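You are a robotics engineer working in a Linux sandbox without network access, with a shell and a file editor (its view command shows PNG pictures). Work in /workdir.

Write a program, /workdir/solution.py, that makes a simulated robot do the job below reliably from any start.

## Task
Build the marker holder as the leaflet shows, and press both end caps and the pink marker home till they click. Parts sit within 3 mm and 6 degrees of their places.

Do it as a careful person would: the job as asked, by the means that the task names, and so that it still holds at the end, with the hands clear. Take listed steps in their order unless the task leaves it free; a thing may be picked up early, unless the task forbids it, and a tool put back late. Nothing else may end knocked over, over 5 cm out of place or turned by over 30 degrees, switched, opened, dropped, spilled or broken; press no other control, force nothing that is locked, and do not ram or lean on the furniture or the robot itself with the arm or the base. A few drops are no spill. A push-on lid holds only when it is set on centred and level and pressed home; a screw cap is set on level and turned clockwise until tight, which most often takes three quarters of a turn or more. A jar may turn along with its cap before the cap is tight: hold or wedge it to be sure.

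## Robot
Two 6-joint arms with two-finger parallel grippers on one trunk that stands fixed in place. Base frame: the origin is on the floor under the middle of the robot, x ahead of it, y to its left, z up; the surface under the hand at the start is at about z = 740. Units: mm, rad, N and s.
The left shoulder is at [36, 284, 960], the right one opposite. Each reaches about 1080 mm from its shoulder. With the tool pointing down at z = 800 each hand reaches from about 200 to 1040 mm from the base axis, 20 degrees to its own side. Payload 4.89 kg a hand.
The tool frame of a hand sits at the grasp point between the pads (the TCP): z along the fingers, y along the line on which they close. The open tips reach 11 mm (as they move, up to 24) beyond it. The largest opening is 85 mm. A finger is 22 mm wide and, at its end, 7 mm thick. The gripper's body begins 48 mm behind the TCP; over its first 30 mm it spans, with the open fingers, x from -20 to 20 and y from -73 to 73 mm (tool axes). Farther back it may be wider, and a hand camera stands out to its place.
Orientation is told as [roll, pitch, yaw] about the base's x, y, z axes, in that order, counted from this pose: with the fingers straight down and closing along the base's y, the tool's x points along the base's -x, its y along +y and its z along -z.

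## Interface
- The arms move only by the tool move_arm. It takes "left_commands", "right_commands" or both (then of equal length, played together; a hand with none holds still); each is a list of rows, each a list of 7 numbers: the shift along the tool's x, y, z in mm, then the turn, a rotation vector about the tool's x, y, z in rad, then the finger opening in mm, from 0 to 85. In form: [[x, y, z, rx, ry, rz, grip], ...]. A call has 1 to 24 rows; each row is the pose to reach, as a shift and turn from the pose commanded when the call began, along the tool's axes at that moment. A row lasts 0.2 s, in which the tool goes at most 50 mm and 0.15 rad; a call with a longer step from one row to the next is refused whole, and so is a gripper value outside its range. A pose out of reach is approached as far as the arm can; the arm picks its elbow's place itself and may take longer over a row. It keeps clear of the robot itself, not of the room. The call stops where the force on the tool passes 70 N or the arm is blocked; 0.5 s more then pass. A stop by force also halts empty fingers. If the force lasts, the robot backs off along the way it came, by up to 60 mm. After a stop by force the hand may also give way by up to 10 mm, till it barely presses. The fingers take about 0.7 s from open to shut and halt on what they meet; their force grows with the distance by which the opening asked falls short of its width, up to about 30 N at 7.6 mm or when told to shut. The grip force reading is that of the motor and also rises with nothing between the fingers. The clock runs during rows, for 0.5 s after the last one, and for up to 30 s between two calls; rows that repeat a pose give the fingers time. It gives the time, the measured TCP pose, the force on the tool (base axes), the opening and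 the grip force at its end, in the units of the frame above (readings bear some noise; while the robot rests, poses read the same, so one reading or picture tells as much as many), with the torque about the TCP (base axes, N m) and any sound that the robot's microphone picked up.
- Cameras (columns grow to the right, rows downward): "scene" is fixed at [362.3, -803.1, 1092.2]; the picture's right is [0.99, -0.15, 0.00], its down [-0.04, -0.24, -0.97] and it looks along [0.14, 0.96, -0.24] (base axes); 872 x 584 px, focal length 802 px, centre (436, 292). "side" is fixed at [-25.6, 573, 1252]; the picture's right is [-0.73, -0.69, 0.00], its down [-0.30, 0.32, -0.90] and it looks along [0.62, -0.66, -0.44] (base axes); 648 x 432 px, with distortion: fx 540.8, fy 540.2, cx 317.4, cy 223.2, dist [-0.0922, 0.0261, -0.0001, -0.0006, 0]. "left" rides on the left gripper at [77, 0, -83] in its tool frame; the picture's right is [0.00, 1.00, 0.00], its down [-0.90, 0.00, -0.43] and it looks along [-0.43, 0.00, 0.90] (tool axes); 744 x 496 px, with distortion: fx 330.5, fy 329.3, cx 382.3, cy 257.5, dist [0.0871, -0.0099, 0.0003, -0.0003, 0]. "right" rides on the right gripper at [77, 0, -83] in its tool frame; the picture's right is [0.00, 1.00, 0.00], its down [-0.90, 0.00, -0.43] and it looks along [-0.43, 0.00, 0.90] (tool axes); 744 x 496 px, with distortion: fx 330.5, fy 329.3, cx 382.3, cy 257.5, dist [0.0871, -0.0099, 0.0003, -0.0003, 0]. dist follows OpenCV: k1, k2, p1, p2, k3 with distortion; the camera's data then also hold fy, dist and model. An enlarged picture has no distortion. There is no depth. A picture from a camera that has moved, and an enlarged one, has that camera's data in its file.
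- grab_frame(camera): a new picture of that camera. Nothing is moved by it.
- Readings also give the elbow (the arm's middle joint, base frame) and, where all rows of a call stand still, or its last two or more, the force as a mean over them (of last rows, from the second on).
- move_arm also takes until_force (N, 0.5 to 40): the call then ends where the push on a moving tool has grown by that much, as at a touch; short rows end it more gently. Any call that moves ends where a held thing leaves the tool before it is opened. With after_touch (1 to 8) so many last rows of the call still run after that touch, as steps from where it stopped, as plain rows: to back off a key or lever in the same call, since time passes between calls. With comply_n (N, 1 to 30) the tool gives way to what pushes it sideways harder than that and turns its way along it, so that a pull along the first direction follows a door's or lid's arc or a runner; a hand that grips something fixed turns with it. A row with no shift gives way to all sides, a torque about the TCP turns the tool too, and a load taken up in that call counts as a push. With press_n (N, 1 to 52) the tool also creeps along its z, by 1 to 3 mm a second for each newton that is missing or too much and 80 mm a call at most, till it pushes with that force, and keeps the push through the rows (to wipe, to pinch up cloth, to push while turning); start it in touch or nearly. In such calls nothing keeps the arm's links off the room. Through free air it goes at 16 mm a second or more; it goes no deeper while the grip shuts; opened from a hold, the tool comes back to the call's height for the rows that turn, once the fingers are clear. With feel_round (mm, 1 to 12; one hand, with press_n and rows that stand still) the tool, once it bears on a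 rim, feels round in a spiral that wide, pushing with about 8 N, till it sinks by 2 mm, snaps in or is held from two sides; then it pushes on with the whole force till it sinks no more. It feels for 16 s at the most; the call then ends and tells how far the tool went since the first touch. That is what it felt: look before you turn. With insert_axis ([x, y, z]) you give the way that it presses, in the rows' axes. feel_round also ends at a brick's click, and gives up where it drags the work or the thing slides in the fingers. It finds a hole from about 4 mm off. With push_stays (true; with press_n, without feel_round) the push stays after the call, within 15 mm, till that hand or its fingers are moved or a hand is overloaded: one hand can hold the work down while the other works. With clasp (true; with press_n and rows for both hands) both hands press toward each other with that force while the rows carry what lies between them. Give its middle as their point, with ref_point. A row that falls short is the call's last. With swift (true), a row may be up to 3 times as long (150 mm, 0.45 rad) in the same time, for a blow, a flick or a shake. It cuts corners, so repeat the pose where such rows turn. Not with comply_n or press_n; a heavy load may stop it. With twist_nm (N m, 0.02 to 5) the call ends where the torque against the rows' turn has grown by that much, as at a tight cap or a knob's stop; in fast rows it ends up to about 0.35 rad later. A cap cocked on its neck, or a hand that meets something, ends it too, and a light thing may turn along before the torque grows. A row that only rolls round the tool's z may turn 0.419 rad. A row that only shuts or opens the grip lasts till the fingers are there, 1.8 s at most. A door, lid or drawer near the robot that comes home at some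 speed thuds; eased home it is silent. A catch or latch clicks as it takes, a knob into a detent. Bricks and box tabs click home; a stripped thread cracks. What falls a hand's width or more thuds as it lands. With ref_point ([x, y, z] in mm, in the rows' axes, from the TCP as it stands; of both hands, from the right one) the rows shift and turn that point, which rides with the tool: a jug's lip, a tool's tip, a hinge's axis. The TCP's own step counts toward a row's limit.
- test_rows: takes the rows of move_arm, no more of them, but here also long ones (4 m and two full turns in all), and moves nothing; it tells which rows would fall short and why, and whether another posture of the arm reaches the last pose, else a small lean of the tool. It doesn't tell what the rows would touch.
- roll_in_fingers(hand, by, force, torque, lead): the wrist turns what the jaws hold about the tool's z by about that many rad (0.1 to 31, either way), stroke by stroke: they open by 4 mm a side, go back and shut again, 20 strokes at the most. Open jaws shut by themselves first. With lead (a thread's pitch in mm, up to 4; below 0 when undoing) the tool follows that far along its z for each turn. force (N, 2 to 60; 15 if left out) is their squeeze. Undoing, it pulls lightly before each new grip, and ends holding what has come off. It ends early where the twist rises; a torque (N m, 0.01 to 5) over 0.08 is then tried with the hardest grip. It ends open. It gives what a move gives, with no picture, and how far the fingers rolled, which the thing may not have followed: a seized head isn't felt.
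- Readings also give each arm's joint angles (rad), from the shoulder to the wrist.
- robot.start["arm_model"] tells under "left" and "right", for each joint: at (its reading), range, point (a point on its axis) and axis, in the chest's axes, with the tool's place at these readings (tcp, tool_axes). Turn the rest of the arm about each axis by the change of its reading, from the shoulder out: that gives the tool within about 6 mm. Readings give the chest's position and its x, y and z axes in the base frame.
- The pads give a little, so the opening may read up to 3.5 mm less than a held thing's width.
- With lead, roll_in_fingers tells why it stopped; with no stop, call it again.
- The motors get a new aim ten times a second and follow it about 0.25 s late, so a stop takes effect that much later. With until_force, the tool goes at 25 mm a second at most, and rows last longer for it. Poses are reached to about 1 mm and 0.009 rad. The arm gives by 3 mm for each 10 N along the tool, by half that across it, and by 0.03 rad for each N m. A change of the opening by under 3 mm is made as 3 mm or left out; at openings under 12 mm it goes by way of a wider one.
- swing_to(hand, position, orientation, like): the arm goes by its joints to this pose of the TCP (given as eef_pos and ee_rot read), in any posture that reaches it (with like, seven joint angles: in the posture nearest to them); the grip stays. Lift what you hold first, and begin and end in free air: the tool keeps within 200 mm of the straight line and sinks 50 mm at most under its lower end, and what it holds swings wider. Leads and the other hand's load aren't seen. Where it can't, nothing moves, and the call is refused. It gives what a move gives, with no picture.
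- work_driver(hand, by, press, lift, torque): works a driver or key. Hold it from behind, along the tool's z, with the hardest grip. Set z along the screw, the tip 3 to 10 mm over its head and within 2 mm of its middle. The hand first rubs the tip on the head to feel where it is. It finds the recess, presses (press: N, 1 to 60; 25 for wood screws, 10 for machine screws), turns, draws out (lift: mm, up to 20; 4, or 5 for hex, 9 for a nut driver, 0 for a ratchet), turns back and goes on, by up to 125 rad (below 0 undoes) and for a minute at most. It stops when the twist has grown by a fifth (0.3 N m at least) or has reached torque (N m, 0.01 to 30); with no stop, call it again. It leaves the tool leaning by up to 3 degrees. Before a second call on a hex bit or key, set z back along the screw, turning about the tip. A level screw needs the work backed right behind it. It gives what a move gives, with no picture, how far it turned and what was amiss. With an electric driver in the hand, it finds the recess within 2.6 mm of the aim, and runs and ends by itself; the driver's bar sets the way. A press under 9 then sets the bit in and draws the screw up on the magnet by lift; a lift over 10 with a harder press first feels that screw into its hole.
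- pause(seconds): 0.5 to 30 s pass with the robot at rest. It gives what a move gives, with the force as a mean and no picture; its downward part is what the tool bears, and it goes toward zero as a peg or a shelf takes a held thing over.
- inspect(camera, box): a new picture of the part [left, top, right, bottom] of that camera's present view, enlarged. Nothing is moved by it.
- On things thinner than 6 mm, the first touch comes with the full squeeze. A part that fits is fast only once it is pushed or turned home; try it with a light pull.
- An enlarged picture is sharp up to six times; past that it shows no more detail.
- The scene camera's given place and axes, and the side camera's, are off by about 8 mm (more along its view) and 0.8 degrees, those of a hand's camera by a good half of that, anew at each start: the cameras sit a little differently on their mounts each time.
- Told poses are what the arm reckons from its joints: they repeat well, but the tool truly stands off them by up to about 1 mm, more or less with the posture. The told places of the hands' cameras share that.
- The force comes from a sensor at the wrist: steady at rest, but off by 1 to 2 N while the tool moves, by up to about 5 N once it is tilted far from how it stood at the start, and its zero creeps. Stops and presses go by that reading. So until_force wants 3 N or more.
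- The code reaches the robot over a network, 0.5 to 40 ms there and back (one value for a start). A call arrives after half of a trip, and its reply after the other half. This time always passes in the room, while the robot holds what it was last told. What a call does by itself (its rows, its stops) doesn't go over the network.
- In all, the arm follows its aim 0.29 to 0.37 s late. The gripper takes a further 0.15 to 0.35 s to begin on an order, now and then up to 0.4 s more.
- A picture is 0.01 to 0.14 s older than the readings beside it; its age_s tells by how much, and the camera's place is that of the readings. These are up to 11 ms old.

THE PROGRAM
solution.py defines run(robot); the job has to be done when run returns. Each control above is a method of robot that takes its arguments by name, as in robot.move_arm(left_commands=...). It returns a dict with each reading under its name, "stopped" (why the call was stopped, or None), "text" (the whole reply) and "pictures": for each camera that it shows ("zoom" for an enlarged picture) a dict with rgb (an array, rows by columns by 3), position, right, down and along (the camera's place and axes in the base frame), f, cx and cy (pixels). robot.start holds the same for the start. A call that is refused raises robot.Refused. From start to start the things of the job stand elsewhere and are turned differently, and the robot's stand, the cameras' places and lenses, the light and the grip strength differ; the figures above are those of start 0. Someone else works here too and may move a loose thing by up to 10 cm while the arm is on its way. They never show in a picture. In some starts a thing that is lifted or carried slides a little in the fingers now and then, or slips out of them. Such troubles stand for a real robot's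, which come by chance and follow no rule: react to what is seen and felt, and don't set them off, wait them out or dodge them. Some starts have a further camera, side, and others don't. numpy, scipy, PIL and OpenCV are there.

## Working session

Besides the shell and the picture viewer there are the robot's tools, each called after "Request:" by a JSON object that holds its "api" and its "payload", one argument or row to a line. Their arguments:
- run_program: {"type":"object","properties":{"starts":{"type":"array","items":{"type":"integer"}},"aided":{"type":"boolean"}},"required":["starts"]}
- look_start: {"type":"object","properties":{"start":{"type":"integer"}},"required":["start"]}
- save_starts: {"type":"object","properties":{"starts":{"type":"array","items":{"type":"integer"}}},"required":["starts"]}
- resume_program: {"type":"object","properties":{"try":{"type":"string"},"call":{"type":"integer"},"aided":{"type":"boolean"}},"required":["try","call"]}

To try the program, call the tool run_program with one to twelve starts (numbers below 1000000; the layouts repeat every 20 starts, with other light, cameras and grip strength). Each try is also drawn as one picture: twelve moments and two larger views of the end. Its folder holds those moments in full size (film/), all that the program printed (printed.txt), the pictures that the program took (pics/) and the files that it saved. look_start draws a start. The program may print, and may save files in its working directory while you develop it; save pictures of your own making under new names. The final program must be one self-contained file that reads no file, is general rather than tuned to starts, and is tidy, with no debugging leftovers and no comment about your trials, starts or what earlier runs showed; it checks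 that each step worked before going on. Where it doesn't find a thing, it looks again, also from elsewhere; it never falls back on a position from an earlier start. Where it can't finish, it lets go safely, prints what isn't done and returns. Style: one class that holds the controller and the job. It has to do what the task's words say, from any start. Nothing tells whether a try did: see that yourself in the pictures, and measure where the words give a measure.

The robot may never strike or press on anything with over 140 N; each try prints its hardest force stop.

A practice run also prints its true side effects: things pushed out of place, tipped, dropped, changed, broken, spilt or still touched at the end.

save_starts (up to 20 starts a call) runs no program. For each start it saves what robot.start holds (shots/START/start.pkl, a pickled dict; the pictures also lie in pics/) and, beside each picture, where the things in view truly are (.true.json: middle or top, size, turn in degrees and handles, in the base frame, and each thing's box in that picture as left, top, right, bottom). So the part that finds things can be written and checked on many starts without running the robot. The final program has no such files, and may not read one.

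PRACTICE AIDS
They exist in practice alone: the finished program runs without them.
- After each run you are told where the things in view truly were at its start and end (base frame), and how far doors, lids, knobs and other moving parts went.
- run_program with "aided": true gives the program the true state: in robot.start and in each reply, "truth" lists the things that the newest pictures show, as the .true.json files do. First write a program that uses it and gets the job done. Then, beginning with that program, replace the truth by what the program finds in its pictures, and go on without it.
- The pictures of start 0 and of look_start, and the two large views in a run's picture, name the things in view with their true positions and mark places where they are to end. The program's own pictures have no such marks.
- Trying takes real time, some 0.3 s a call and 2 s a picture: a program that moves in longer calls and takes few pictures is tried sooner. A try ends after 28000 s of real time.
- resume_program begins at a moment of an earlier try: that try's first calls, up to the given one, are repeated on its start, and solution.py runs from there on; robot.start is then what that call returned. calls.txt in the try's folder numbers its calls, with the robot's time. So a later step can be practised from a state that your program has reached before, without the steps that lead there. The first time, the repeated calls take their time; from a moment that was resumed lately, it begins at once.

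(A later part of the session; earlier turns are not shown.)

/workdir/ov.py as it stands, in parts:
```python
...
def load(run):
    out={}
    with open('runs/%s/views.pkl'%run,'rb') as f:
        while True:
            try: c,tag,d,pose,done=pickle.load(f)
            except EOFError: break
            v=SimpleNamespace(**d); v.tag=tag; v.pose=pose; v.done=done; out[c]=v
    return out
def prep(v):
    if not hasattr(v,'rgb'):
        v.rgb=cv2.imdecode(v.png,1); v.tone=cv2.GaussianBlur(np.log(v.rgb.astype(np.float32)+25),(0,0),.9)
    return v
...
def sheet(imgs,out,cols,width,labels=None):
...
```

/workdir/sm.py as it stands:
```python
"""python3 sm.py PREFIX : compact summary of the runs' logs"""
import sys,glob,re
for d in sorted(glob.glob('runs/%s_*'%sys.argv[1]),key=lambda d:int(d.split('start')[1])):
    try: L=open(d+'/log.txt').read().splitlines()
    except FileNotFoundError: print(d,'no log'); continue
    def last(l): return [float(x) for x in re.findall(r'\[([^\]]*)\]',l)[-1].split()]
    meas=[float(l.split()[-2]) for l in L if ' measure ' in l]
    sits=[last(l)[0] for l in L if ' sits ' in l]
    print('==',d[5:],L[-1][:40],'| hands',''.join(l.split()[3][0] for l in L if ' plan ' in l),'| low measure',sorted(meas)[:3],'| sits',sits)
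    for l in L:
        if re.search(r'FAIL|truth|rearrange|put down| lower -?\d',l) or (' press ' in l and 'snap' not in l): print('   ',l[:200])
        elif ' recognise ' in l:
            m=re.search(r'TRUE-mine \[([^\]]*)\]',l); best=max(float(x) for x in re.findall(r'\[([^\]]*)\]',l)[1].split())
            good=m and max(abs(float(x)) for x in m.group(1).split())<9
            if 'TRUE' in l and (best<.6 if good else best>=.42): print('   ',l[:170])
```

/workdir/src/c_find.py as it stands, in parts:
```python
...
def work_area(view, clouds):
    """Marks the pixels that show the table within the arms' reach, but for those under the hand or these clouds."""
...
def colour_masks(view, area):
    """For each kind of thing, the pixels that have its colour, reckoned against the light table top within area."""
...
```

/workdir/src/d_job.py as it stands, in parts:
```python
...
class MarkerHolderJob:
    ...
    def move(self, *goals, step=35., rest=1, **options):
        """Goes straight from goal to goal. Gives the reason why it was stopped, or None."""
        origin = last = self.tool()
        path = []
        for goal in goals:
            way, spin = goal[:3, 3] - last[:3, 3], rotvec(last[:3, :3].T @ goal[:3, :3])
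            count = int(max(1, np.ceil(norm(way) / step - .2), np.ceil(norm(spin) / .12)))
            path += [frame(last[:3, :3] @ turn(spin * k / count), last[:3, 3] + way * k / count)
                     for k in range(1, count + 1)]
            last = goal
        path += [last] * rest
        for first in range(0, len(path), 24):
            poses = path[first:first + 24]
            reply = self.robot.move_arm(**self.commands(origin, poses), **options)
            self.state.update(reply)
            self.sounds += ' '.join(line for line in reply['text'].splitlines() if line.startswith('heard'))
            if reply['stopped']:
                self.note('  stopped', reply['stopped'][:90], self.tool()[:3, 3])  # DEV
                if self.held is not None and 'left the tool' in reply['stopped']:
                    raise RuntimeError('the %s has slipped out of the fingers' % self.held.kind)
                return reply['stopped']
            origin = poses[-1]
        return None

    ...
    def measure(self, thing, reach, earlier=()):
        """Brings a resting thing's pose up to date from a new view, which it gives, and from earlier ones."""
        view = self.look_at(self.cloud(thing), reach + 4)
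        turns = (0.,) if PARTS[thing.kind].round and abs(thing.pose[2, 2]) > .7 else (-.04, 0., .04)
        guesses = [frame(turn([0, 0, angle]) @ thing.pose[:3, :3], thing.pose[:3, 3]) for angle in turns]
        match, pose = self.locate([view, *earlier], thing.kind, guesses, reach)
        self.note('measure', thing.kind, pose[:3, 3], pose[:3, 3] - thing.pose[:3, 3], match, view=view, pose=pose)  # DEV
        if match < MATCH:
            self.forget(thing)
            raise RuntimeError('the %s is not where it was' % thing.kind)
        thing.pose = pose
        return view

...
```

Request:
{"api": "run_program", "payload": {
  "starts": [115,116,117,118,119,100],
  "aided": true
}}

```text
start 115: the program ran to its end; ended at 460 s after 463 calls; force stops 0; side effects: none; picture: runs/017_start115/film.png
truly, at the start (base frame, mm): holder base middle [462.0, -82.0, 806.0], turned 29.0 degrees; coil spring middle [409.0, -207.0, 758.0], turned -130.0 degrees; coil spring middle [418.0, 172.0, 758.0], turned 56.0 degrees; blue carriage middle [343.0, 72.0, 752.0], turned -125.0 degrees; red bridge middle [601.0, -189.0, 745.0], turned 118.0 degrees; end cap middle [344.0, -36.0, 747.0], turned -127.0 degrees; end cap middle [467.0, -319.0, 747.0], turned -135.0 degrees; pink marker middle [504.0, 81.0, 808.0], turned -89.0 degrees; peg board middle [503.0, 130.0, 757.0], turned -89.0 degrees; holder leaflet middle [768.0, -3.0, 873.0], turned -93.0 degrees; sensor amplifier middle [548.0, -485.0, 748.0], turned -10.0 degrees; brown mailer left inner wall middle [394.0, -508.0, 741.0], turned to -0.0 degrees (shut 90.0, open 0.0); scrap tray middle [518.0, 350.0, 754.0], turned -90.0 degrees; brown mailer left lid wing middle [544.0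, -586.0, 741.0], turned to 0.0 degrees (shut 90.0, open 0.0); brown mailer left wall top middle [394.0, -539.0, 741.0], turned to -0.0 degrees (shut 90.0, open 0.0); brown mailer left back ear middle [467.0, -582.0, 741.0], turned to 0.0 degrees (shut 90.0, open 0.0)
truly, at the end (base frame, mm): holder base middle [462.0, -82.0, 806.0], turned 29.0 degrees; coil spring middle [488.0, -68.0, 792.0], turned 148.0 degrees; coil spring middle [436.0, -97.0, 792.0], turned 72.0 degrees; blue carriage middle [462.0, -82.0, 822.0], turned -151.0 degrees; red bridge middle [507.0, -294.0, 754.0], turned -151.0 degrees; end cap middle [344.0, -36.0, 747.0], turned -127.0 degrees; end cap middle [463.0, -322.0, 747.0], turned -134.0 degrees; pink marker middle [504.0, 81.0, 808.0], turned -89.0 degrees; brown mailer left inner wall middle [394.0, -508.0, 741.0], turned to -0.0 degrees (shut 90.0, open 0.0); brown mailer left wall top middle [394.0, -539.0, 741.0], turned to -0.0 degrees (shut 90.0, open 0.0); brown mailer left outer wall middle [394.0, -570.0, 741.0], turned to -0.0 degrees (shut 90.0, open 0.0); gripper body middle [487.0, 550.0, 770.0], turned -90.0 degrees; pinion middle [398.0, 410.0, 755.0], turned -90.0 degrees; brown mailer left front ear middle [321.0, -582.0, 741.0], turned to -0.0 degrees (shut 90.0, open 0.0); brown mailer left back ear middle [467.0, -582.0, 741.0], turned to 0.0 degrees (shut 90.0, open 0.0); sensor amplifier middle [548.0, -485.0, 748.0], turned -10.0 degrees
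truly, parts that move: brown mailer left inner wall turns from 90 (shut) to 0 (open) degrees: -0 at the start, -0 to -0 on the way, -0 at the end; brown mailer left lid wing turns from 90 (shut) to 0 (open) degrees: 0 at the start, 0 to 0 on the way, 0 at the end; brown mailer left wall top turns from 90 (shut) to 0 (open) degrees: -0 at the start, -0 to -0 on the way, -0 at the end; brown mailer left back ear turns from 90 (shut) to 0 (open) degrees: 0 at the start, 0 to 0 on the way, 0 at the end; brown mailer left outer wall turns from 90 (shut) to 0 (open) degrees: -0 at the start, -0 to -0 on the way, -0 at the end; brown mailer left front ear turns from 90 (shut) to 0 (open) degrees: -0 at the start, -0 to -0 on the way, -0 at the end; brown mailer front wall turns from 90 (shut) to 0 (open) degrees: 0 at the start, 0 to 0 on the way, 0 at the end
Not fitted: bridge, cap, cap, marker

start 116: the program ran to its end; ended at 939 s after 1140 calls; force stops 21, the hardest at 107 N; side effects: none; picture: runs/017_start116/film.png
truly, at the start (base frame, mm): holder base middle [387.0, -7.0, 806.0], turned 172.0 degrees; coil spring middle [486.0, 135.0, 758.0], turned 132.0 degrees; coil spring middle [380.0, 131.0, 758.0], turned 14.0 degrees; blue carriage middle [498.0, -122.0, 752.0], turned -77.0 degrees; red bridge middle [316.0, -124.0, 745.0], turned 24.0 degrees; end cap middle [240.0, -16.0, 747.0], turned -10.0 degrees; end cap middle [246.0, -72.0, 747.0], turned 94.0 degrees; pink marker middle [369.0, 187.0, 808.0], turned -100.0 degrees; holder leaflet middle [712.0, -76.0, 873.0], turned -77.0 degrees; sensor amplifier middle [498.0, -385.0, 748.0], turned -10.0 degrees; brown mailer left lid wing middle [493.0, -486.0, 741.0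], turned to 0.0 degrees (shut 90.0, open 0.0); peg board middle [378.0, 236.0, 757.0], turned -100.0 degrees; brown mailer left inner wall middle [344.0, -408.0, 741.0], turned to -0.0 degrees (shut 90.0, open 0.0); scrap tray middle [468.0, 450.0, 754.0], turned -90.0 degrees; brown mailer left back ear middle [417.0, -482.0, 741.0], turned to 0.0 degrees (shut 90.0, open 0.0)
truly, at the end (base frame, mm): holder base middle [387.0, -7.0, 806.0], turned 172.0 degrees; coil spring middle [417.0, -12.0, 792.0], turned 151.0 degrees; coil spring middle [380.0, 131.0, 758.0], turned 14.0 degrees; blue carriage middle [498.0, -122.0, 752.0], turned -77.0 degrees; red bridge middle [316.0, -124.0, 745.0], turned 24.0 degrees; end cap middle [240.0, -16.0, 747.0], turned -10.0 degrees; end cap middle [246.0, -72.0, 747.0], turned 94.0 degrees; pink marker middle [369.0, 187.0, 808.0], turned -100.0 degrees; pinion middle [348.0, 510.0, 755.0], turned -90.0 degrees; brown mailer left back ear middle [417.0, -482.0, 741.0], turned to 0.0 degrees (shut 90.0, open 0.0); brown mailer left outer wall middle [344.0, -470.0, 741.0], turned to -0.0 degrees (shut 90.0, open 0.0); brown mailer middle [344.0, -580.0, 741.0], turned -90.0 degrees; brown mailer back wall middle [419.0, -580.0, 741.0], turned to -0.0 degrees (shut 90.0, open 0.0); brown mailer left wall top middle [344.0, -439.0, 741.0], turned to -0.0 degrees (shut 90.0, open 0.0); scrap tray middle [468.0, 450.0, 754.0], turned -90.0 degrees; gripper body middle [437.0, 650.0, 770.0], turned -90.0 degrees
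truly, parts that move: brown mailer left lid wing turns from 90 (shut) to 0 (open) degrees: 0 at the start, 0 to 0 on the way, 0 at the end; brown mailer left inner wall turns from 90 (shut) to 0 (open) degrees: -0 at the start, -0 to -0 on the way, -0 at the end; brown mailer left back ear turns from 90 (shut) to 0 (open) degrees: 0 at the start, 0 to 0 on the way, 0 at the end; brown mailer left outer wall turns from 90 (shut) to 0 (open) degrees: -0 at the start, -0 to -0 on the way, -0 at the end; brown mailer back wall turns from 90 (shut) to 0 (open) degrees: -0 at the start, -0 to -0 on the way, -0 at the end; brown mailer lid turns from 90 (shut) to 0 (open) degrees: -0 at the start, -0 to -0 on the way, -0 at the end; brown mailer left wall top turns from 90 (shut) to 0 (open) degrees: -0 at the start, -0 to -0 on the way, -0 at the end; brown mailer left front ear turns from 90 (shut) to 0 (open) degrees: -0 at the start, -0 to -0 on the way, -0 at the end
Not fitted: spring, carriage, bridge, cap, cap, marker

start 117: the program ran to its end; ended at 244 s after 437 calls; force stops 0; side effects: none; picture: runs/017_start117/film.png
truly, at the start (base frame, mm): holder base middle [805.0, 4.0, 806.0], turned -96.0 degrees; coil spring middle [733.0, 125.0, 758.0], turned 86.0 degrees; coil spring middle [892.0, 145.0, 758.0], turned -99.0 degrees; blue carriage middle [645.0, 152.0, 752.0], turned 71.0 degrees; red bridge middle [737.0, -177.0, 745.0], turned -82.0 degrees; end cap middle [785.0, 112.0, 747.0], turned 98.0 degrees; end cap middle [674.0, -170.0, 747.0], turned 27.0 degrees; pink marker middle [837.0, 232.0, 808.0], turned -112.0 degrees; brown mailer left inner wall middle [694.0, -358.0, 741.0], turned to -0.0 degrees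 (shut 90.0, open 0.0); brown mailer left front ear middle [621.0, -432.0, 741.0], turned to -0.0 degrees (shut 90.0, open 0.0); brown mailer left wall top middle [694.0, -389.0, 741.0], turned to -0.0 degrees (shut 90.0, open 0.0); peg board middle [855.0, 277.0, 757.0], turned -112.0 degrees; brown mailer left outer wall middle [694.0, -420.0, 741.0], turned to -0.0 degrees (shut 90.0, open 0.0)
truly, at the end (base frame, mm): holder base middle [805.0, 4.0, 806.0], turned -96.0 degrees; coil spring middle [720.0, 152.0, 746.0], turned 105.0 degrees; coil spring middle [808.0, 34.0, 792.0], turned -160.0 degrees; blue carriage middle [645.0, 152.0, 752.0], turned 71.0 degrees; red bridge middle [737.0, -177.0, 745.0], turned -82.0 degrees; end cap middle [785.0, 112.0, 747.0], turned 98.0 degrees; end cap middle [674.0, -170.0, 747.0], turned 27.0 degrees; pink marker middle [837.0, 232.0, 808.0], turned -112.0 degrees; sensor amplifier middle [848.0, -335.0, 748.0], turned -10.0 degrees; brown mailer left inner wall middle [694.0, -358.0, 741.0], turned to -0.0 degrees (shut 90.0, open 0.0); brown mailer left lid wing middle [843.0, -436.0, 741.0], turned to 0.0 degrees (shut 90.0, open 0.0); brown mailer left wall top middle [694.0, -389.0, 741.0], turned to -0.0 degrees (shut 90.0, open 0.0); brown mailer left back ear middle [767.0, -432.0, 741.0], turned to 0.0 degrees (shut 90.0, open 0.0); brown mailer left outer wall middle [694.0, -420.0, 741.0], turned to -0.0 degrees (shut 90.0, open 0.0); holder leaflet middle [1055.0, 45.0, 873.0], turned -81.0 degrees; brown mailer left front ear middle [621.0, -432.0, 741.0], turned to -0.0 degrees (shut 90.0, open 0.0)
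truly, parts that move: brown mailer left inner wall turns from 90 (shut) to 0 (open) degrees: -0 at the start, -0 to -0 on the way, -0 at the end; brown mailer left front ear turns from 90 (shut) to 0 (open) degrees: -0 at the start, -0 to -0 on the way, -0 at the end; brown mailer left wall top turns from 90 (shut) to 0 (open) degrees: -0 at the start, -0 to -0 on the way, -0 at the end; brown mailer left outer wall turns from 90 (shut) to 0 (open) degrees: -0 at the start, -0 to -0 on the way, -0 at the end; brown mailer front wall turns from 90 (shut) to 0 (open) degrees: 0 at the start, 0 to 0 on the way, 0 at the end; brown mailer right front ear turns from 90 (shut) to 0 (open) degrees: -0 at the start, -0 to -0 on the way, -0 at the end; brown mailer left back ear turns from 90 (shut) to 0 (open) degrees: 0 at the start, 0 to 0 on the way, 0 at the end; brown mailer left lid wing turns from 90 (shut) to 0 (open) degrees: 0 at the start, 0 to 0 on the way, 0 at the end
Not fitted: spring, carriage, bridge, cap, cap, marker

start 118: the program ran to its end; ended at 563 s after 647 calls; force stops 0; side effects: none; picture: runs/017_start118/film.png
truly, at the start (base frame, mm): holder base middle [341.0, 22.0, 806.0], turned 70.0 degrees; coil spring middle [378.0, 211.0, 758.0], turned -98.0 degrees; coil spring middle [245.0, 173.0, 758.0], turned 159.0 degrees; blue carriage middle [547.0, 161.0, 752.0], turned -155.0 degrees; red bridge middle [381.0, -120.0, 745.0], turned 140.0 degrees; end cap middle [464.0, 8.0, 747.0], turned -54.0 degrees; end cap middle [396.0, -199.0, 747.0], turned 90.0 degrees; pink marker middle [460.0, 140.0, 808.0], turned -79.0 degrees; holder leaflet middle [719.0, -85.0, 873.0], turned -95.0 degrees; peg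 board middle [451.0, 188.0, 757.0], turned -79.0 degrees; sensor amplifier middle [498.0, -385.0, 748.0], turned -10.0 degrees; mailer leaflet middle [747.0, -580.0, 873.0], turned -90.0 degrees; brown mailer left lid wing middle [493.0, -486.0, 741.0], turned to 0.0 degrees (shut 90.0, open 0.0)
truly, at the end (base frame, mm): holder base middle [341.0, 22.0, 806.0], turned 70.0 degrees; coil spring middle [330.0, -6.0, 792.0], turned -8.0 degrees; coil spring middle [352.0, 49.0, 792.0], turned -174.0 degrees; blue carriage middle [341.0, 22.0, 822.0], turned -110.0 degrees; red bridge middle [342.0, 22.0, 857.0], turned -110.0 degrees; end cap middle [352.0, 50.0, 870.0], turned -80.0 degrees; end cap middle [331.0, -6.0, 870.0], turned 88.0 degrees; pink marker middle [342.0, 22.0, 874.0], turned -79.0 degrees; pinion middle [348.0, 510.0, 755.0], turned -90.0 degrees; brown mailer left back ear middle [417.0, -482.0, 741.0], turned to 0.0 degrees (shut 90.0, open 0.0); brown mailer left outer wall middle [344.0, -470.0, 741.0], turned to -0.0 degrees (shut 90.0, open 0.0); brown mailer middle [344.0, -580.0, 741.0], turned -90.0 degrees; brown mailer back wall middle [419.0, -580.0, 741.0], turned to -0.0 degrees (shut 90.0, open 0.0); brown mailer left wall top middle [344.0, -439.0, 741.0], turned to -0.0 degrees (shut 90.0, open 0.0); scrap tray middle [468.0, 450.0, 754.0], turned -90.0 degrees; gripper body middle [437.0, 650.0, 770.0], turned -90.0 degrees
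truly, parts that move: brown mailer left lid wing turns from 90 (shut) to 0 (open) degrees: 0 at the start, 0 to 0 on the way, 0 at the end; brown mailer left back ear turns from 90 (shut) to 0 (open) degrees: 0 at the start, 0 to 0 on the way, 0 at the end; brown mailer left outer wall turns from 90 (shut) to 0 (open) degrees: -0 at the start, -0 to -0 on the way, -0 at the end; brown mailer back wall turns from 90 (shut) to 0 (open) degrees: -0 at the start, -0 to -0 on the way, -0 at the end; brown mailer left inner wall turns from 90 (shut) to 0 (open) degrees: -0 at the start, -0 to -0 on the way, -0 at the end; brown mailer lid turns from 90 (shut) to 0 (open) degrees: -0 at the start, -0 to -0 on the way, -0 at the end; brown mailer right back ear turns from 90 (shut) to 0 (open) degrees: 0 at the start, 0 to 0 on the way, 0 at the end; brown mailer left wall top turns from 90 (shut) to 0 (open) degrees: -0 at the start, -0 to -0 on the way, -0 at the end
The marker holder is built.

start 119: the program ran to its end; ended at 355 s after 333 calls; force stops 0; side effects: none; picture: runs/017_start119/film.png
truly, at the start (base frame, mm): holder base middle [376.0, 93.0, 806.0], turned -22.0 degrees; coil spring middle [480.0, 291.0, 758.0], turned 168.0 degrees; coil spring middle [570.0, 45.0, 758.0], turned 14.0 degrees; blue carriage middle [398.0, 237.0, 752.0], turned 145.0 degrees; red bridge middle [419.0, -43.0, 745.0], turned -159.0 degrees; end cap middle [578.0, 10.0, 747.0], turned 76.0 degrees; end cap middle [545.0, -153.0, 747.0], turned 63.0 degrees; pink marker middle [533.0, 101.0, 808.0], turned -77.0 degrees; sensor amplifier middle [548.0, -385.0, 748.0], turned -10.0 degrees; holder leaflet middle [753.0, -105.0, 873.0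], turned -86.0 degrees; mailer leaflet middle [797.0, -580.0, 873.0], turned -90.0 degrees; brown mailer left lid wing middle [543.0, -486.0, 741.0], turned to 0.0 degrees (shut 90.0, open 0.0); brown mailer tuck flap middle [614.0, -580.0, 741.0], turned to -0.0 degrees (shut 90.0, open 0.0); brown mailer lid middle [543.0, -580.0, 741.0], turned to -0.0 degrees (shut 90.0, open 0.0); scrap tray middle [518.0, 450.0, 754.0], turned -90.0 degrees; peg board middle [522.0, 149.0, 757.0], turned -77.0 degrees
truly, at the end (base frame, mm): holder base middle [376.0, 93.0, 806.0], turned -22.0 degrees; coil spring middle [348.0, 104.0, 792.0], turned -165.0 degrees; coil spring middle [404.0, 81.0, 792.0], turned -74.0 degrees; blue carriage middle [376.0, 93.0, 822.0], turned 158.0 degrees; red bridge middle [504.0, -15.0, 754.0], turned 1.0 degrees; end cap middle [578.0, 10.0, 747.0], turned 76.0 degrees; end cap middle [545.0, -153.0, 747.0], turned 63.0 degrees; pink marker middle [533.0, 101.0, 808.0], turned -77.0 degrees; pinion middle [398.0, 510.0, 755.0], turned -90.0 degrees; brown mailer left outer wall middle [394.0, -470.0, 741.0], turned to -0.0 degrees (shut 90.0, open 0.0); brown mailer middle [394.0, -580.0, 741.0], turned -90.0 degrees; brown mailer left front ear middle [321.0, -482.0, 741.0], turned to -0.0 degrees (shut 90.0, open 0.0); brown mailer left wall top middle [394.0, -439.0, 741.0], turned to -0.0 degrees (shut 90.0, open 0.0); brown mailer front wall middle [319.0, -580.0, 741.0], turned to 0.0 degrees (shut 90.0, open 0.0); brown mailer left back ear middle [467.0, -482.0, 741.0], turned to 0.0 degrees (shut 90.0, open 0.0); brown mailer back wall middle [469.0, -580.0, 741.0], turned to -0.0 degrees (shut 90.0, open 0.0)
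truly, parts that move: brown mailer left lid wing turns from 90 (shut) to 0 (open) degrees: 0 at the start, 0 to 0 on the way, 0 at the end; brown mailer tuck flap turns from 90 (shut) to 0 (open) degrees: -0 at the start, -0 to -0 on the way, -0 at the end; brown mailer lid turns from 90 (shut) to 0 (open) degrees: -0 at the start, -0 to -0 on the way, -0 at the end; brown mailer front wall turns from 90 (shut) to 0 (open) degrees: 0 at the start, 0 to 0 on the way, 0 at the end; brown mailer right front ear turns from 90 (shut) to 0 (open) degrees: -0 at the start, -0 to -0 on the way, -0 at the end; brown mailer right lid wing turns from 90 (shut) to 0 (open) degrees: 0 at the start, 0 to 0 on the way, 0 at the end; brown mailer right inner wall turns from 90 (shut) to 0 (open) degrees: -0 at the start, -0 to -0 on the way, -0 at the end; brown mailer left outer wall turns from 90 (shut) to 0 (open) degrees: -0 at the start, -0 to -0 on the way, -0 at the end
Not fitted: bridge, cap, cap, marker

start 100: the program ran to its end; ended at 1246 s after 1361 calls; force stops 0; side effects: none; picture: runs/017_start100/film.png
truly, at the start (base frame, mm): holder base middle [550.0, -17.0, 806.0], turned 113.0 degrees; coil spring middle [454.0, 73.0, 758.0], turned 29.0 degrees; coil spring middle [390.0, 106.0, 758.0], turned 61.0 degrees; blue carriage middle [488.0, 246.0, 752.0], turned -96.0 degrees; red bridge middle [603.0, -180.0, 745.0], turned -6.0 degrees; end cap middle [370.0, 62.0, 747.0], turned -16.0 degrees; end cap middle [569.0, -120.0, 747.0], turned 96.0 degrees; pink marker middle [590.0, 113.0, 808.0], turned -103.0 degrees; sensor amplifier middle [598.0, -335.0, 748.0], turned -10.0 degrees; brown mailer left lid wing middle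 [593.0, -436.0, 741.0], turned to 0.0 degrees (shut 90.0, open 0.0); peg board middle [601.0, 161.0, 757.0], turned -103.0 degrees; brown mailer left back ear middle [517.0, -432.0, 741.0], turned to 0.0 degrees (shut 90.0, open 0.0); brown mailer left inner wall middle [444.0, -358.0, 741.0], turned to -0.0 degrees (shut 90.0, open 0.0); brown mailer left wall top middle [444.0, -389.0, 741.0], turned to -0.0 degrees (shut 90.0, open 0.0); brown mailer left outer wall middle [444.0, -420.0, 741.0], turned to -0.0 degrees (shut 90.0, open 0.0); brown mailer lid middle [593.0, -530.0, 741.0], turned to -0.0 degrees (shut 90.0, open 0.0)
truly, at the end (base frame, mm): holder base middle [550.0, -17.0, 806.0], turned 113.0 degrees; coil spring middle [460.0, 79.0, 758.0], turned 36.0 degrees; coil spring middle [390.0, 106.0, 758.0], turned 61.0 degrees; blue carriage middle [488.0, 246.0, 752.0], turned -96.0 degrees; red bridge middle [603.0, -180.0, 745.0], turned -6.0 degrees; end cap middle [370.0, 62.0, 747.0], turned -16.0 degrees; end cap middle [569.0, -120.0, 747.0], turned 96.0 degrees; pink marker middle [590.0, 113.0, 808.0], turned -103.0 degrees; pinion middle [448.0, 560.0, 755.0], turned -90.0 degrees; brown mailer front wall middle [370.0, -530.0, 741.0], turned to 0.0 degrees (shut 90.0, open 0.0); brown mailer middle [444.0, -530.0, 741.0], turned -90.0 degrees; brown mailer left front ear middle [371.0, -432.0, 741.0], turned to -0.0 degrees (shut 90.0, open 0.0); brown mailer right front ear middle [371.0, -628.0, 741.0], turned to -0.0 degrees (shut 90.0, open 0.0); brown mailer left outer wall middle [444.0, -420.0, 741.0], turned to -0.0 degrees (shut 90.0, open 0.0); brown mailer right outer wall middle [444.0, -640.0, 741.0], turned to -0.0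 degrees (shut 90.0, open 0.0); brown mailer back wall middle [519.0, -530.0, 741.0], turned to -0.0 degrees (shut 90.0, open 0.0)
truly, parts that move: brown mailer left lid wing turns from 90 (shut) to 0 (open) degrees: 0 at the start, 0 to 0 on the way, 0 at the end; brown mailer left back ear turns from 90 (shut) to 0 (open) degrees: 0 at the start, 0 to 0 on the way, 0 at the end; brown mailer left inner wall turns from 90 (shut) to 0 (open) degrees: -0 at the start, -0 to -0 on the way, -0 at the end; brown mailer left wall top turns from 90 (shut) to 0 (open) degrees: -0 at the start, -0 to -0 on the way, -0 at the end; brown mailer left outer wall turns from 90 (shut) to 0 (open) degrees: -0 at the start, -0 to -0 on the way, -0 at the end; brown mailer lid turns from 90 (shut) to 0 (open) degrees: -0 at the start, -0 to -0 on the way, -0 at the end; brown mailer right outer wall turns from 90 (shut) to 0 (open) degrees: -0 at the start, -0 to -0 on the way, -0 at the end; brown mailer back wall turns from 90 (shut) to 0 (open) degrees: -0 at the start, -0 to -0 on the way, -0 at the end
Not fitted: spring, spring, carriage, bridge, cap, cap, marker
```

```bash
cd /workdir; python3 sm.py 017 | awk '/^==/{n=0} n++<17' | sed 's/has slipped out of the fingers/SLIP/; s/is not where it was/GONE/; s/base \[[^|]*|//' | cut -c1-190
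```

```text
== 017_start100 1246 END 0  | hands  | low measure [0.55, 0.55, 0.59] | sits []
    74 rearrange spring left 0.0 0 None 6.0 
    98 put down spring [459.59 80.26 738.63] [-0. 0. 1.] [-0.41 0.13 -1.11] 
    128 rearrange spring left 0.0 0 None 6.0 
    149 put down spring [459.84 79.11 739.54] [0.01 0. 1.] [0.15 -0.77 -0.17] 
    180 rearrange spring left 0.0 0 None 6.0 
    203 put down spring [460.63 79.27 739.29] [-0.01 0.01 1.] [0.39 -0.47 -0.46] 
    234 rearrange spring left 0.0 0 None 6.0 
    254 put down spring [459.86 79.65 739.08] [-0.01 0.01 1.] [-0.37 -0.12 -0.64] 
    286 rearrange spring left 0.0 0 None 6.0 
    306 put down spring [459.39 79.98 740.48] [0. -0. 1.] [-0.52 -0.18 0.84] 
    336 rearrange spring left 0.0 0 None 6.0 
    357 put down spring [459.65 79.61 739.04] [-0. -0. 1.] [-0.35 -0.35 -0.61] 
    388 rearrange spring left 0.0 0 None 6.0 
    409 put down spring [460.45 79.7 739.39] [-0. 0.01 1.] [0.44 -0.04 -0.44] 
    440 rearrange spring left 0.0 0 None 6.0 
    460 put down spring [459.98 80.55 738.79] [0. -0.01 1.] [0.17 0.36 -0.86] 
== 017_start115 460 END 3  | hands lllllllll | low measure [0.67, 0.69, 0.71] | sits [0.06, 0.83, 0.89, 0.97, 0.08]
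    56 recognise cap [415.09 -216.6 740.] up 1.0 [0.53] dark False TRUE-mine [52. -102. -1.] tilt 0 #25
    77 FAIL the spring SLIP [487.52 -121.19 942.92] 
    80  truth  spring [456 -155 758] yaw -148 tilt 0 | spring [418 172 758] yaw 56 tilt 0 
    87 recognise spring [426.67 230.71 746.2] up 0.0 [0.16 0.51] dark False TRUE-mine [9. -59. 12.] tilt 0 #40
    148 FAIL the spring SLIP [418.23 170.73 825.26] 
    150  truth  spring [488 -68 792] yaw 148 tilt 0 | spring [418 172 758] yaw 61 tilt 0 
    158 recognise spring [418.69 172.06 740.] up 1.0 [0.51 0.37] dark True TRUE-mine [-1. -0. 0.] tilt 0 #58
    219 FAIL the carriage SLIP [343.06 70.98 811.32] 
    221  truth  carriage [342 72 752] yaw -125 tilt 0 
    250 FAIL the carriage SLIP [342.18 71.23 810.71] 
    253  truth  carriage [341 73 752] yaw -125 tilt 0 
    282 FAIL the carriage SLIP [342.17 71.97 810.71] 
    284  truth  carriage [347 68 752] yaw -142 tilt 0 
    356 FAIL the bridge SLIP [508.29 -69.46 923.38] 
    358  truth  bridge [507 -294 754] yaw -151 tilt 90 
    372 recognise bridge [504.9 -290.39 754.04] up -0.0 [0.21 0.52] dark True TRUE-mine [-0. 1. -0.] tilt 90 #112
== 017_start116 939 END 1  | hands r | low measure [0.59, 0.65, 0.65] | sits [0.79]
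    191 FAIL the spring cannot be found [689.19 -134.51 1060.92] 
    219 FAIL the spring GONE [562.91 58.71 846.22] 
    274 recognise spring [684.1 -377.09 746.2] up -0.0 [0.1 0.45] dark True TRUE-mine [-249. 365. 46.] tilt 0 #175
    289 FAIL the spring GONE [645.4 -377.25 846.8] 
    296 recognise spring [777.52 -437. 746.2] up -0.0 [0.27 0.55 0.29 0.57] dark True TRUE-mine [-362. 407. 46.] tilt 0 #182
    322 FAIL the right hand did not get through: stopped in row 4 (right hand): the force on the tool passed its limit at 80 N (the readings are from after the stop); the commanded pose is n
    354 FAIL the right hand did not get through: stopped in row 4 (right hand): the force on the tool passed its limit at 78 N (the readings are from after the stop); the commanded pose is n
    384 FAIL the right hand did not get through: stopped in row 3 (right hand): the force on the tool passed its limit at 70 N (the readings are from after the stop); the commanded pose is n
    414 FAIL the right hand did not get through: stopped in row 4 (right hand): the force on the tool passed its limit at 80 N (the readings are from after the stop); the commanded pose is n
    445 FAIL the right hand did not get through: stopped in row 4 (right hand): the force on the tool passed its limit at 92 N (the readings are from after the stop); the commanded pose is n
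    476 FAIL the right hand did not get through: stopped in row 4 (right hand): the force on the tool passed its limit at 80 N (the readings are from after the stop); the commanded pose is n
    507 FAIL the right hand did not get through: stopped in row 4 (right hand): the force on the tool passed its limit at 96 N (the readings are from after the stop); the commanded pose is n
    537 FAIL the right hand did not get through: stopped in row 4 (right hand): the force on the tool passed its limit at 92 N (the readings are from after the stop); the commanded pose is n
    567 FAIL the right hand did not get through: stopped in row 3 (right hand): the force on the tool passed its limit at 70 N (the readings are from after the stop); the commanded pose is n
    598 FAIL the right hand did not get through: stopped in row 4 (right hand): the force on the tool passed its limit at 107 N (the readings are from after the stop); the commanded pose is 
    627 FAIL the right hand did not get through: stopped in row 3 (right hand): the force on the tool passed its limit at 70 N (the readings are from after the stop); the commanded pose is n
== 017_start117 243 END 1  | hands ll | low measure [0.55, 0.56, 0.56] | sits [0.05, 0.64]
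    25 recognise holder [812.08 5.96 740.28] up 1.0 [0.48] dark True TRUE-mine [-7. -2. -0.] tilt 0 #11
    90 FAIL the spring SLIP [809.32 35.47 944.61] 
    93  truth  spring [720 152 746] yaw 105 tilt 90 | spring [892 145 758] yaw -99 tilt 0 
    145 FAIL the left hand finds no place to look from [833.13 -210.88 917.44] 
    149 FAIL the left hand finds no place to look from [833.13 -210.98 921.64] 
    152 FAIL the left hand finds no place to look from [833.13 -210.98 921.54] 
    156 FAIL the left hand finds no place to look from [833.13 -210.98 921.54] 
    160 FAIL the left hand finds no place to look from [833.13 -210.98 921.54] 
    164 FAIL the left hand finds no place to look from [833.13 -210.98 921.54] 
    168 FAIL the left hand finds no place to look from [833.13 -210.98 921.54] 
    171 FAIL the left hand finds no place to look from [833.13 -210.98 921.54] 
    175 FAIL the left hand finds no place to look from [833.13 -210.98 921.54] 
    179 FAIL the left hand finds no place to look from [833.13 -210.98 921.54] 
    183 FAIL the left hand finds no place to look from [833.13 -210.98 921.54] 
    186 FAIL the left hand finds no place to look from [833.13 -210.98 921.54] 
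    190 FAIL the left hand finds no place to look from [833.13 -210.98 921.54] 
== 017_start118 563 END 7  | hands lllllllllllll | low measure [0.54, 0.56, 0.56] | sits [0.86, 0.12, 0.12, 0.81, 0.16, 0.94, 0.09, 0.88, 0.89, 0.1, 0.9, 0.81]
    7 recognise holder [336.29 21.93 750.21] up 1.0 [0.61] dark True TRUE-mine [5. 0. -10.] tilt 0 #3
    55 recognise spring [243.97 175.54 739.99] up 1.0 [0.51] dark True TRUE-mine [1. -3. 0.] tilt 0 #26
    75 FAIL the spring SLIP [352.38 50.48 928.44] 
    77  truth  spring [378 211 758] yaw -98 tilt 0 | spring [352 50 792] yaw -173 tilt 0 
    99 FAIL the spring SLIP [373.28 42.01 943.9] 
    101  truth  spring [357 119 746] yaw -83 tilt 90 | spring [352 50 792] yaw -173 tilt 0 
    108 recognise spring [377.18 122.4 746.19] up -0.0 [0.27 0.52] dark True TRUE-mine [-2. -1. -0.] tilt 90 #42
    114 recognise spring [376.5 122.8 746.32] up 0.0 [0.16 0.52] dark True TRUE-mine [-2. -2. -0.] tilt 90 #44
    114 rearrange spring left 0.12 0.66 -0.91 1.37 
    138 put down spring [239.91 180.18 740.6] [-0. 0.01 1.] [-0.33 0.37 0.68] 
    149 recognise spring [239.93 180. 739.93] up 1.0 [0.57 0.28] dark True TRUE-mine [-2. -2. 0.] tilt 0 #52
    166 FAIL the spring SLIP [354.16 36.65 944.27] 
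    169  truth  spring [334 118 746] yaw -89 tilt 90 | spring [352 50 792] yaw -173 tilt 0 
    176 recognise spring [318.29 117.91 746.2] up -0.0 [0.3 0.49] dark True TRUE-mine [-2. -1. -0.] tilt 90 #60
    182 recognise spring [317.56 119.47 746.24] up 0.0 [0.26 0.57] dark True TRUE-mine [-2. -2. -0.] tilt 90 #62
    182 rearrange spring left 0.01 0.66 -0.91 0.52 
== 017_start119 355 END 3  | hands llllll | low measure [0.0, 0.68, 0.71] | sits [0.97, 0.9, 0.97, 0.09]
    9 recognise holder [380.7 99.74 728.87] up 1.0 [0.9] dark True TRUE-mine [-5. -7. 11.] tilt 0 #3
    131 FAIL the spring SLIP [349.01 104.88 929.25] 
    134  truth  spring [348 104 792] yaw -165 tilt 0 | spring [404 81 792] yaw -74 tilt 0 
    154 FAIL the carriage SLIP [398.93 237.88 810.01] 
    157  truth  carriage [398 237 752] yaw 145 tilt 0 
    178 FAIL the carriage GONE [398.95 236.7 815.62] 
    249 FAIL the bridge SLIP [418.09 76.16 922.79] 
    252  truth  bridge [504 -15 754] yaw 1 tilt 90 
    260 recognise bridge [504.57 -9.14 753.98] up 0.0 [0.23 0.59] dark True TRUE-mine [-1. -1. 0.] tilt 90 #78
    267 recognise bridge [505.8 -19.13 753.94] up -0.0 [0.22 0.49] dark True TRUE-mine [-2. -1. 0.] tilt 90 #80
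    267 FAIL the bridge is too long to be turned over [488.9 -14.08 843.21] 
    273 FAIL the bridge is too long to be turned over [489. -13.28 921.81] 
    276 FAIL the bridge is too long to be turned over [489. -13.28 921.71] 
    280 FAIL the bridge is too long to be turned over [489. -13.28 921.61] 
    284 FAIL the bridge is too long to be turned over [489. -13.28 921.61] 
    287 FAIL the bridge is too long to be turned over [489. -13.28 921.71] 
```

```bash
cd /workdir; python3 sm.py 017 | sed -n '/start118/,/start119/p' | tail -n +18 | sed 's/has slipped out of the fingers/SLIP/; s/is not where it was/GONE/; s/base \[[^|]*|//' | cut -c1-150; echo; grep -E "^(5[0-9]|6[0-9]|7[0-4]) " runs/017_start100/log.txt | cut -c1-150; echo; grep -vE "rejected spring|stereo|measure holder" runs/017_start116/log.txt | head -32 | cut -c1-150; echo;  grep -E "^(9[3-9]|1[0-4][0-9]) " runs/017_start117/log.txt | cut -c1-150
```

```text
    204 put down spring [241.04 180.61 739.95] [-0. -0. 1.] [0.18 0.03 -0.51] 
    215 recognise spring [241.06 181.09 739.9] up 1.0 [0.64 0.39] dark True TRUE none #70
    268 FAIL the carriage SLIP [525.59 164.57 930.92] 
    270  truth  carriage [543 159 752] yaw -165 tilt 0 
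    337 FAIL the bridge SLIP [381.78 -119.02 805.73] 
    340  truth  bridge [381 -120 745] yaw 139 tilt 0 
    369 FAIL the bridge SLIP [380.73 -109.16 923.15] 
    372  truth  bridge [379 -119 745] yaw 143 tilt 0 
    466 FAIL the cap SLIP [390.24 -125.92 925.71] 
    469  truth  cap [352 50 870] yaw -80 tilt 0 | cap [390 -134 747] yaw 88 tilt 0 
== 017_start119 355 END 3  | hands llllll | low measure [0.0, 0.68, 0.71] | sits [0.97, 0.9, 0.97, 0.09]

53 measure holder [552.75 -17.3 733.5] [-0.71 -2.64 -0.44] 0.87 #18
53 calibrate left [551. -15.72 739.14 -1.17] [1.46 0.98 -5.64] [1.2 0.31 2.4] 0.25 [0.84 0.87 0.91 0.88 0.88] 
57 scan ['carriage', 'bridge', 'marker', 'cap', 'spring'] [330.6 170.26 1059.46] #19
57 rejected carriage [280.36 -211.36 739.98] up 1.0 [0.25] dark False TRUE-mine [208. 457. 0.] tilt 0 #20
57 recognise carriage [488.72 247.19 739.89] up 1.0 [1.] dark True TRUE-mine [-1. -1. 0.] tilt 0 #21
57 recognise cap [370.45 63.42 740.] up 1.0 [0.93] dark True TRUE-mine [-0. -1. -0.] tilt 0 #22
57 rejected spring [679.71 206.95 740.] up 1.0 [0.12] dark True TRUE-mine [-226. -134. 0.] tilt 0 #23
57 recognise spring [390.86 107.31 740.] up 1.0 [0.82] dark True TRUE-mine [-1. -1. -0.] tilt 0 #24
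57 recognise spring [455.11 73.83 740.01] up 1.0 [0.81] dark True TRUE-mine [-1. -1. -0.] tilt 0 #25
61 scan ['bridge', 'marker', 'cap'] [328.73 -170.11 1060.48] #26
61 recognise bridge [603.07 -178.47 739.89] up 1.0 [0.79] dark True TRUE-mine [-0. -2. 0.] tilt 0 #27
61 recognise cap [568.86 -118.41 739.98] up 1.0 [0.81] dark True TRUE-mine [0. -2. -0.] tilt 0 #28
65 scan ['marker'] [530.23 -170.74 1059.55] #29
68 scan ['marker'] [530.71 170.26 1059.14] #30
71 scan ['marker'] [730.03 169.6 1060.62] #31
74 scan ['marker'] [689.77 -134.85 1060.57] #32
74 rearrange spring left 0.0 0 None 6.0 

8 scan ['holder', 'carriage', 'bridge', 'marker', 'cap', 'spring'] [329.74 189.25 1059.34] #2
8 recognise holder [387.44 -7.3 736.77] up 1.0 [0.7] dark True TRUE-mine [-0. 0. 3.] tilt 0 #3
16 scan ['carriage', 'bridge', 'marker', 'cap', 'spring'] [329.95 -150.22 1059.9] #5
20 scan ['carriage', 'bridge', 'marker', 'cap', 'spring'] [529.76 -149.84 1060.75] #7
24 scan ['carriage', 'bridge', 'marker', 'cap', 'spring'] [529.37 189.37 1060.06] #9
28 scan ['carriage', 'bridge', 'marker', 'cap', 'spring'] [730.08 189.79 1060.61] #11
32 scan ['carriage', 'bridge', 'marker', 'cap', 'spring'] [689.01 -115.06 1059.55] #13
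53 calibrate left [386.17 -8.16 739.64 -0.14] [0.62 0.7 -3.04] [2.78 -3.48 -0.06] 0.06 [0.85 0.93 0.89 0.91 0.89] 
57 scan ['carriage', 'bridge', 'marker', 'cap', 'spring'] [330.57 169.73 1060.36] #19
57 recognise carriage [496.33 -123.31 739.99] up 1.0 [0.98] dark True TRUE-mine [2. 1. 0.] tilt 0 #20
57 recognise bridge [314.64 -125.33 739.95] up 1.0 [0.88] dark True TRUE-mine [1. 1. 0.] tilt 0 #21
57 recognise cap [238.96 -16.75 740.01] up 1.0 [0.95] dark True TRUE-mine [1. 1. -1.] tilt 0 #22
57 recognise cap [244.69 -73.37 740.] up 1.0 [0.88] dark True TRUE-mine [1. 1. -0.] tilt 0 #23
61 scan ['marker', 'spring'] [328.17 -170.05 1060.31] #25
61 recognise spring [485.42 134.14 740.01] up 1.0 [0.75] dark True TRUE-mine [1. 1. -0.] tilt 0 #26
64 scan ['marker', 'spring'] [530.13 -169.17 1059.17] #30
68 scan ['marker', 'spring'] [529.46 169.83 1059.44] #36
71 scan ['marker', 'spring'] [730.52 170.12 1059.63] #41
74 scan ['marker', 'spring'] [690.01 -134.52 1058.91] #48
80 plan spring right 0.48 1.83 1.83 11.05 
101 calibrate right [387.47 -7.17 739.77 -0.14] [1.16 -3.17 2.42] [-3.05 5.36 -5.07] 0.1 [0.6 0.68 0.81 0.67 0.72] 
107 measure spring [484.92 134.24 739.99] [-0.51 0.1 -0.01] 0.78 #56
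111 measure spring [485.85 135.17 739.95] [0.94 0.93 -0.04] 0.78 #57
114 measure spring [485.69 135.11 739.96] [-0.16 -0.07 0.01] 0.72 #58
115 in hand spring [0. -0.11 0.07] [0.06 0.02 -0.03] [0.61] 12.7 TRUE-mine [-0.1 0.4 -0.] tilt 1 #59
121 in hand spring [-0. -0.07 -0.12] [0.06 0.01 -0.03] [0.71] 12.7 TRUE-mine [-0.3 0.1 -0.5] tilt 1 #60
123 in hand spring [-0. -0.04 0.18] [0.06 0. -0.03] [0.66] 12.7 TRUE-mine [-0. 0.6 0.2] tilt 1 #62
124 lined up [-0.1 0.2 0.48] 404.32 
138 lower None 46.4 [2.4, -0.1, 0.7] 
143 sits spring [0.29 0.13 0.32] [0.79] #64
148 scan ['marker', 'spring'] [329.86 -169.71 1059.5] #65
152 scan ['marker', 'spring'] [330.06 169.53 1060.4] #69

93  truth base [805 4 806] yaw -96 tilt 0 | spring [720 152 746] yaw 105 tilt 90 | spring [892 145 758] yaw -99 tilt 0 
98 measure holder [804.5 5.38 739.45] [-0.06 -0.29 0.1] 0.71 #54
98 sits spring [-0. -0. 0.01] [0.05] #55
101 scan ['spring'] [753.5 35.29 1033.8] #56
101 recognise spring [830.49 -410.24 746.21] up -0.0 [0.03 0.36] dark True TRUE-mine [44. 555. 12.] tilt 0 #57
101 plan spring left 0.12 0.0 -0.79 1.71 
105 measure spring [891.31 146.87 739.99] [0.7 0.47 -0.01] 0.83 #58
107 measure spring [891.67 146.02 739.91] [0.35 -0.85 -0.08] 0.56 #59
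110 measure spring [891.7 146.04 739.77] [0.03 0.02 -0.14] 0.55 #60
112 in hand spring [-0. -0.12 -0.08] [-0.02 -0.04 0.] [0.73] 12.4 TRUE-mine [-0.2 -1.5 -0.5] tilt 0 #61
117 in hand spring [-0. 0. -0.14] [-0.04 -0.06 0.] [0.81] 12.4 TRUE-mine [-1.4 -0.6 -0.3] tilt 0 #62
117 measure holder [804.49 5.8 739.43] [-0. 0.41 -0.02] 0.78 #63
119 in hand spring [-0. -0. 0.01] [-0.05 -0.06 0.01] [0.81] 12.4 TRUE-mine [-1.3 0.1 -0.3] tilt 0 #64
122 lined up [-0.31 0.19 -0.01] 724.85 
136 lower None 45.99 [-0.5, 0.3, 0.2] 
142 measure holder [804.44 5.34 739.47] [-0.05 -0.45 0.04] 0.69 #65
142 sits spring [-0.07 -0.02 0.59] [0.64] #66
145 first spring #67
145 FAIL the left hand finds no place to look from [833.13 -210.88 917.44] 
149 FAIL the left hand finds no place to look from [833.13 -210.98 921.64] 
```

```bash
cd /workdir; cat > mv.py <<'E'
"""python3 mv.py out cols width RUN:idx ... : colour masks"""
import sys; A=sys.argv[1:]; sys.argv=['x']
exec(open('ov.py').read().split("if __name__")[0]); exec(open('src/c_find.py').read())
COL={'wood':(255,160,0),'spring':(0,255,0),'cap':(0,255,255),'carriage':(0,0,255),'bridge':(255,0,0),'marker':(255,0,255)}
def maskimg(v):
    prep(v); area=work_area(v,[]); M=colour_masks(v,area); im=(v.rgb*.5).astype(np.uint8); im[~area]//=2
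    for k,c in COL.items(): im[M[k]&area]=c
    return im
if __name__=='__main__':
    ims=[];lab=[];C={}
    for a in A[3:]:
        r,i=a.split(':'); V=C.setdefault(r,load(r)); v=prep(V[int(i)]); ims+=[v.rgb,maskimg(v)]; lab+=[a,'']
    sheet(ims,A[0],int(A[1]),int(A[2]),lab)
E
python3 mv.py /tmp/o.png 4 480 017_start100:19 017_start100:30 017_start116:19 017_start116:36 017_start116:69 017_start117:56
```

```text
(no output)
```

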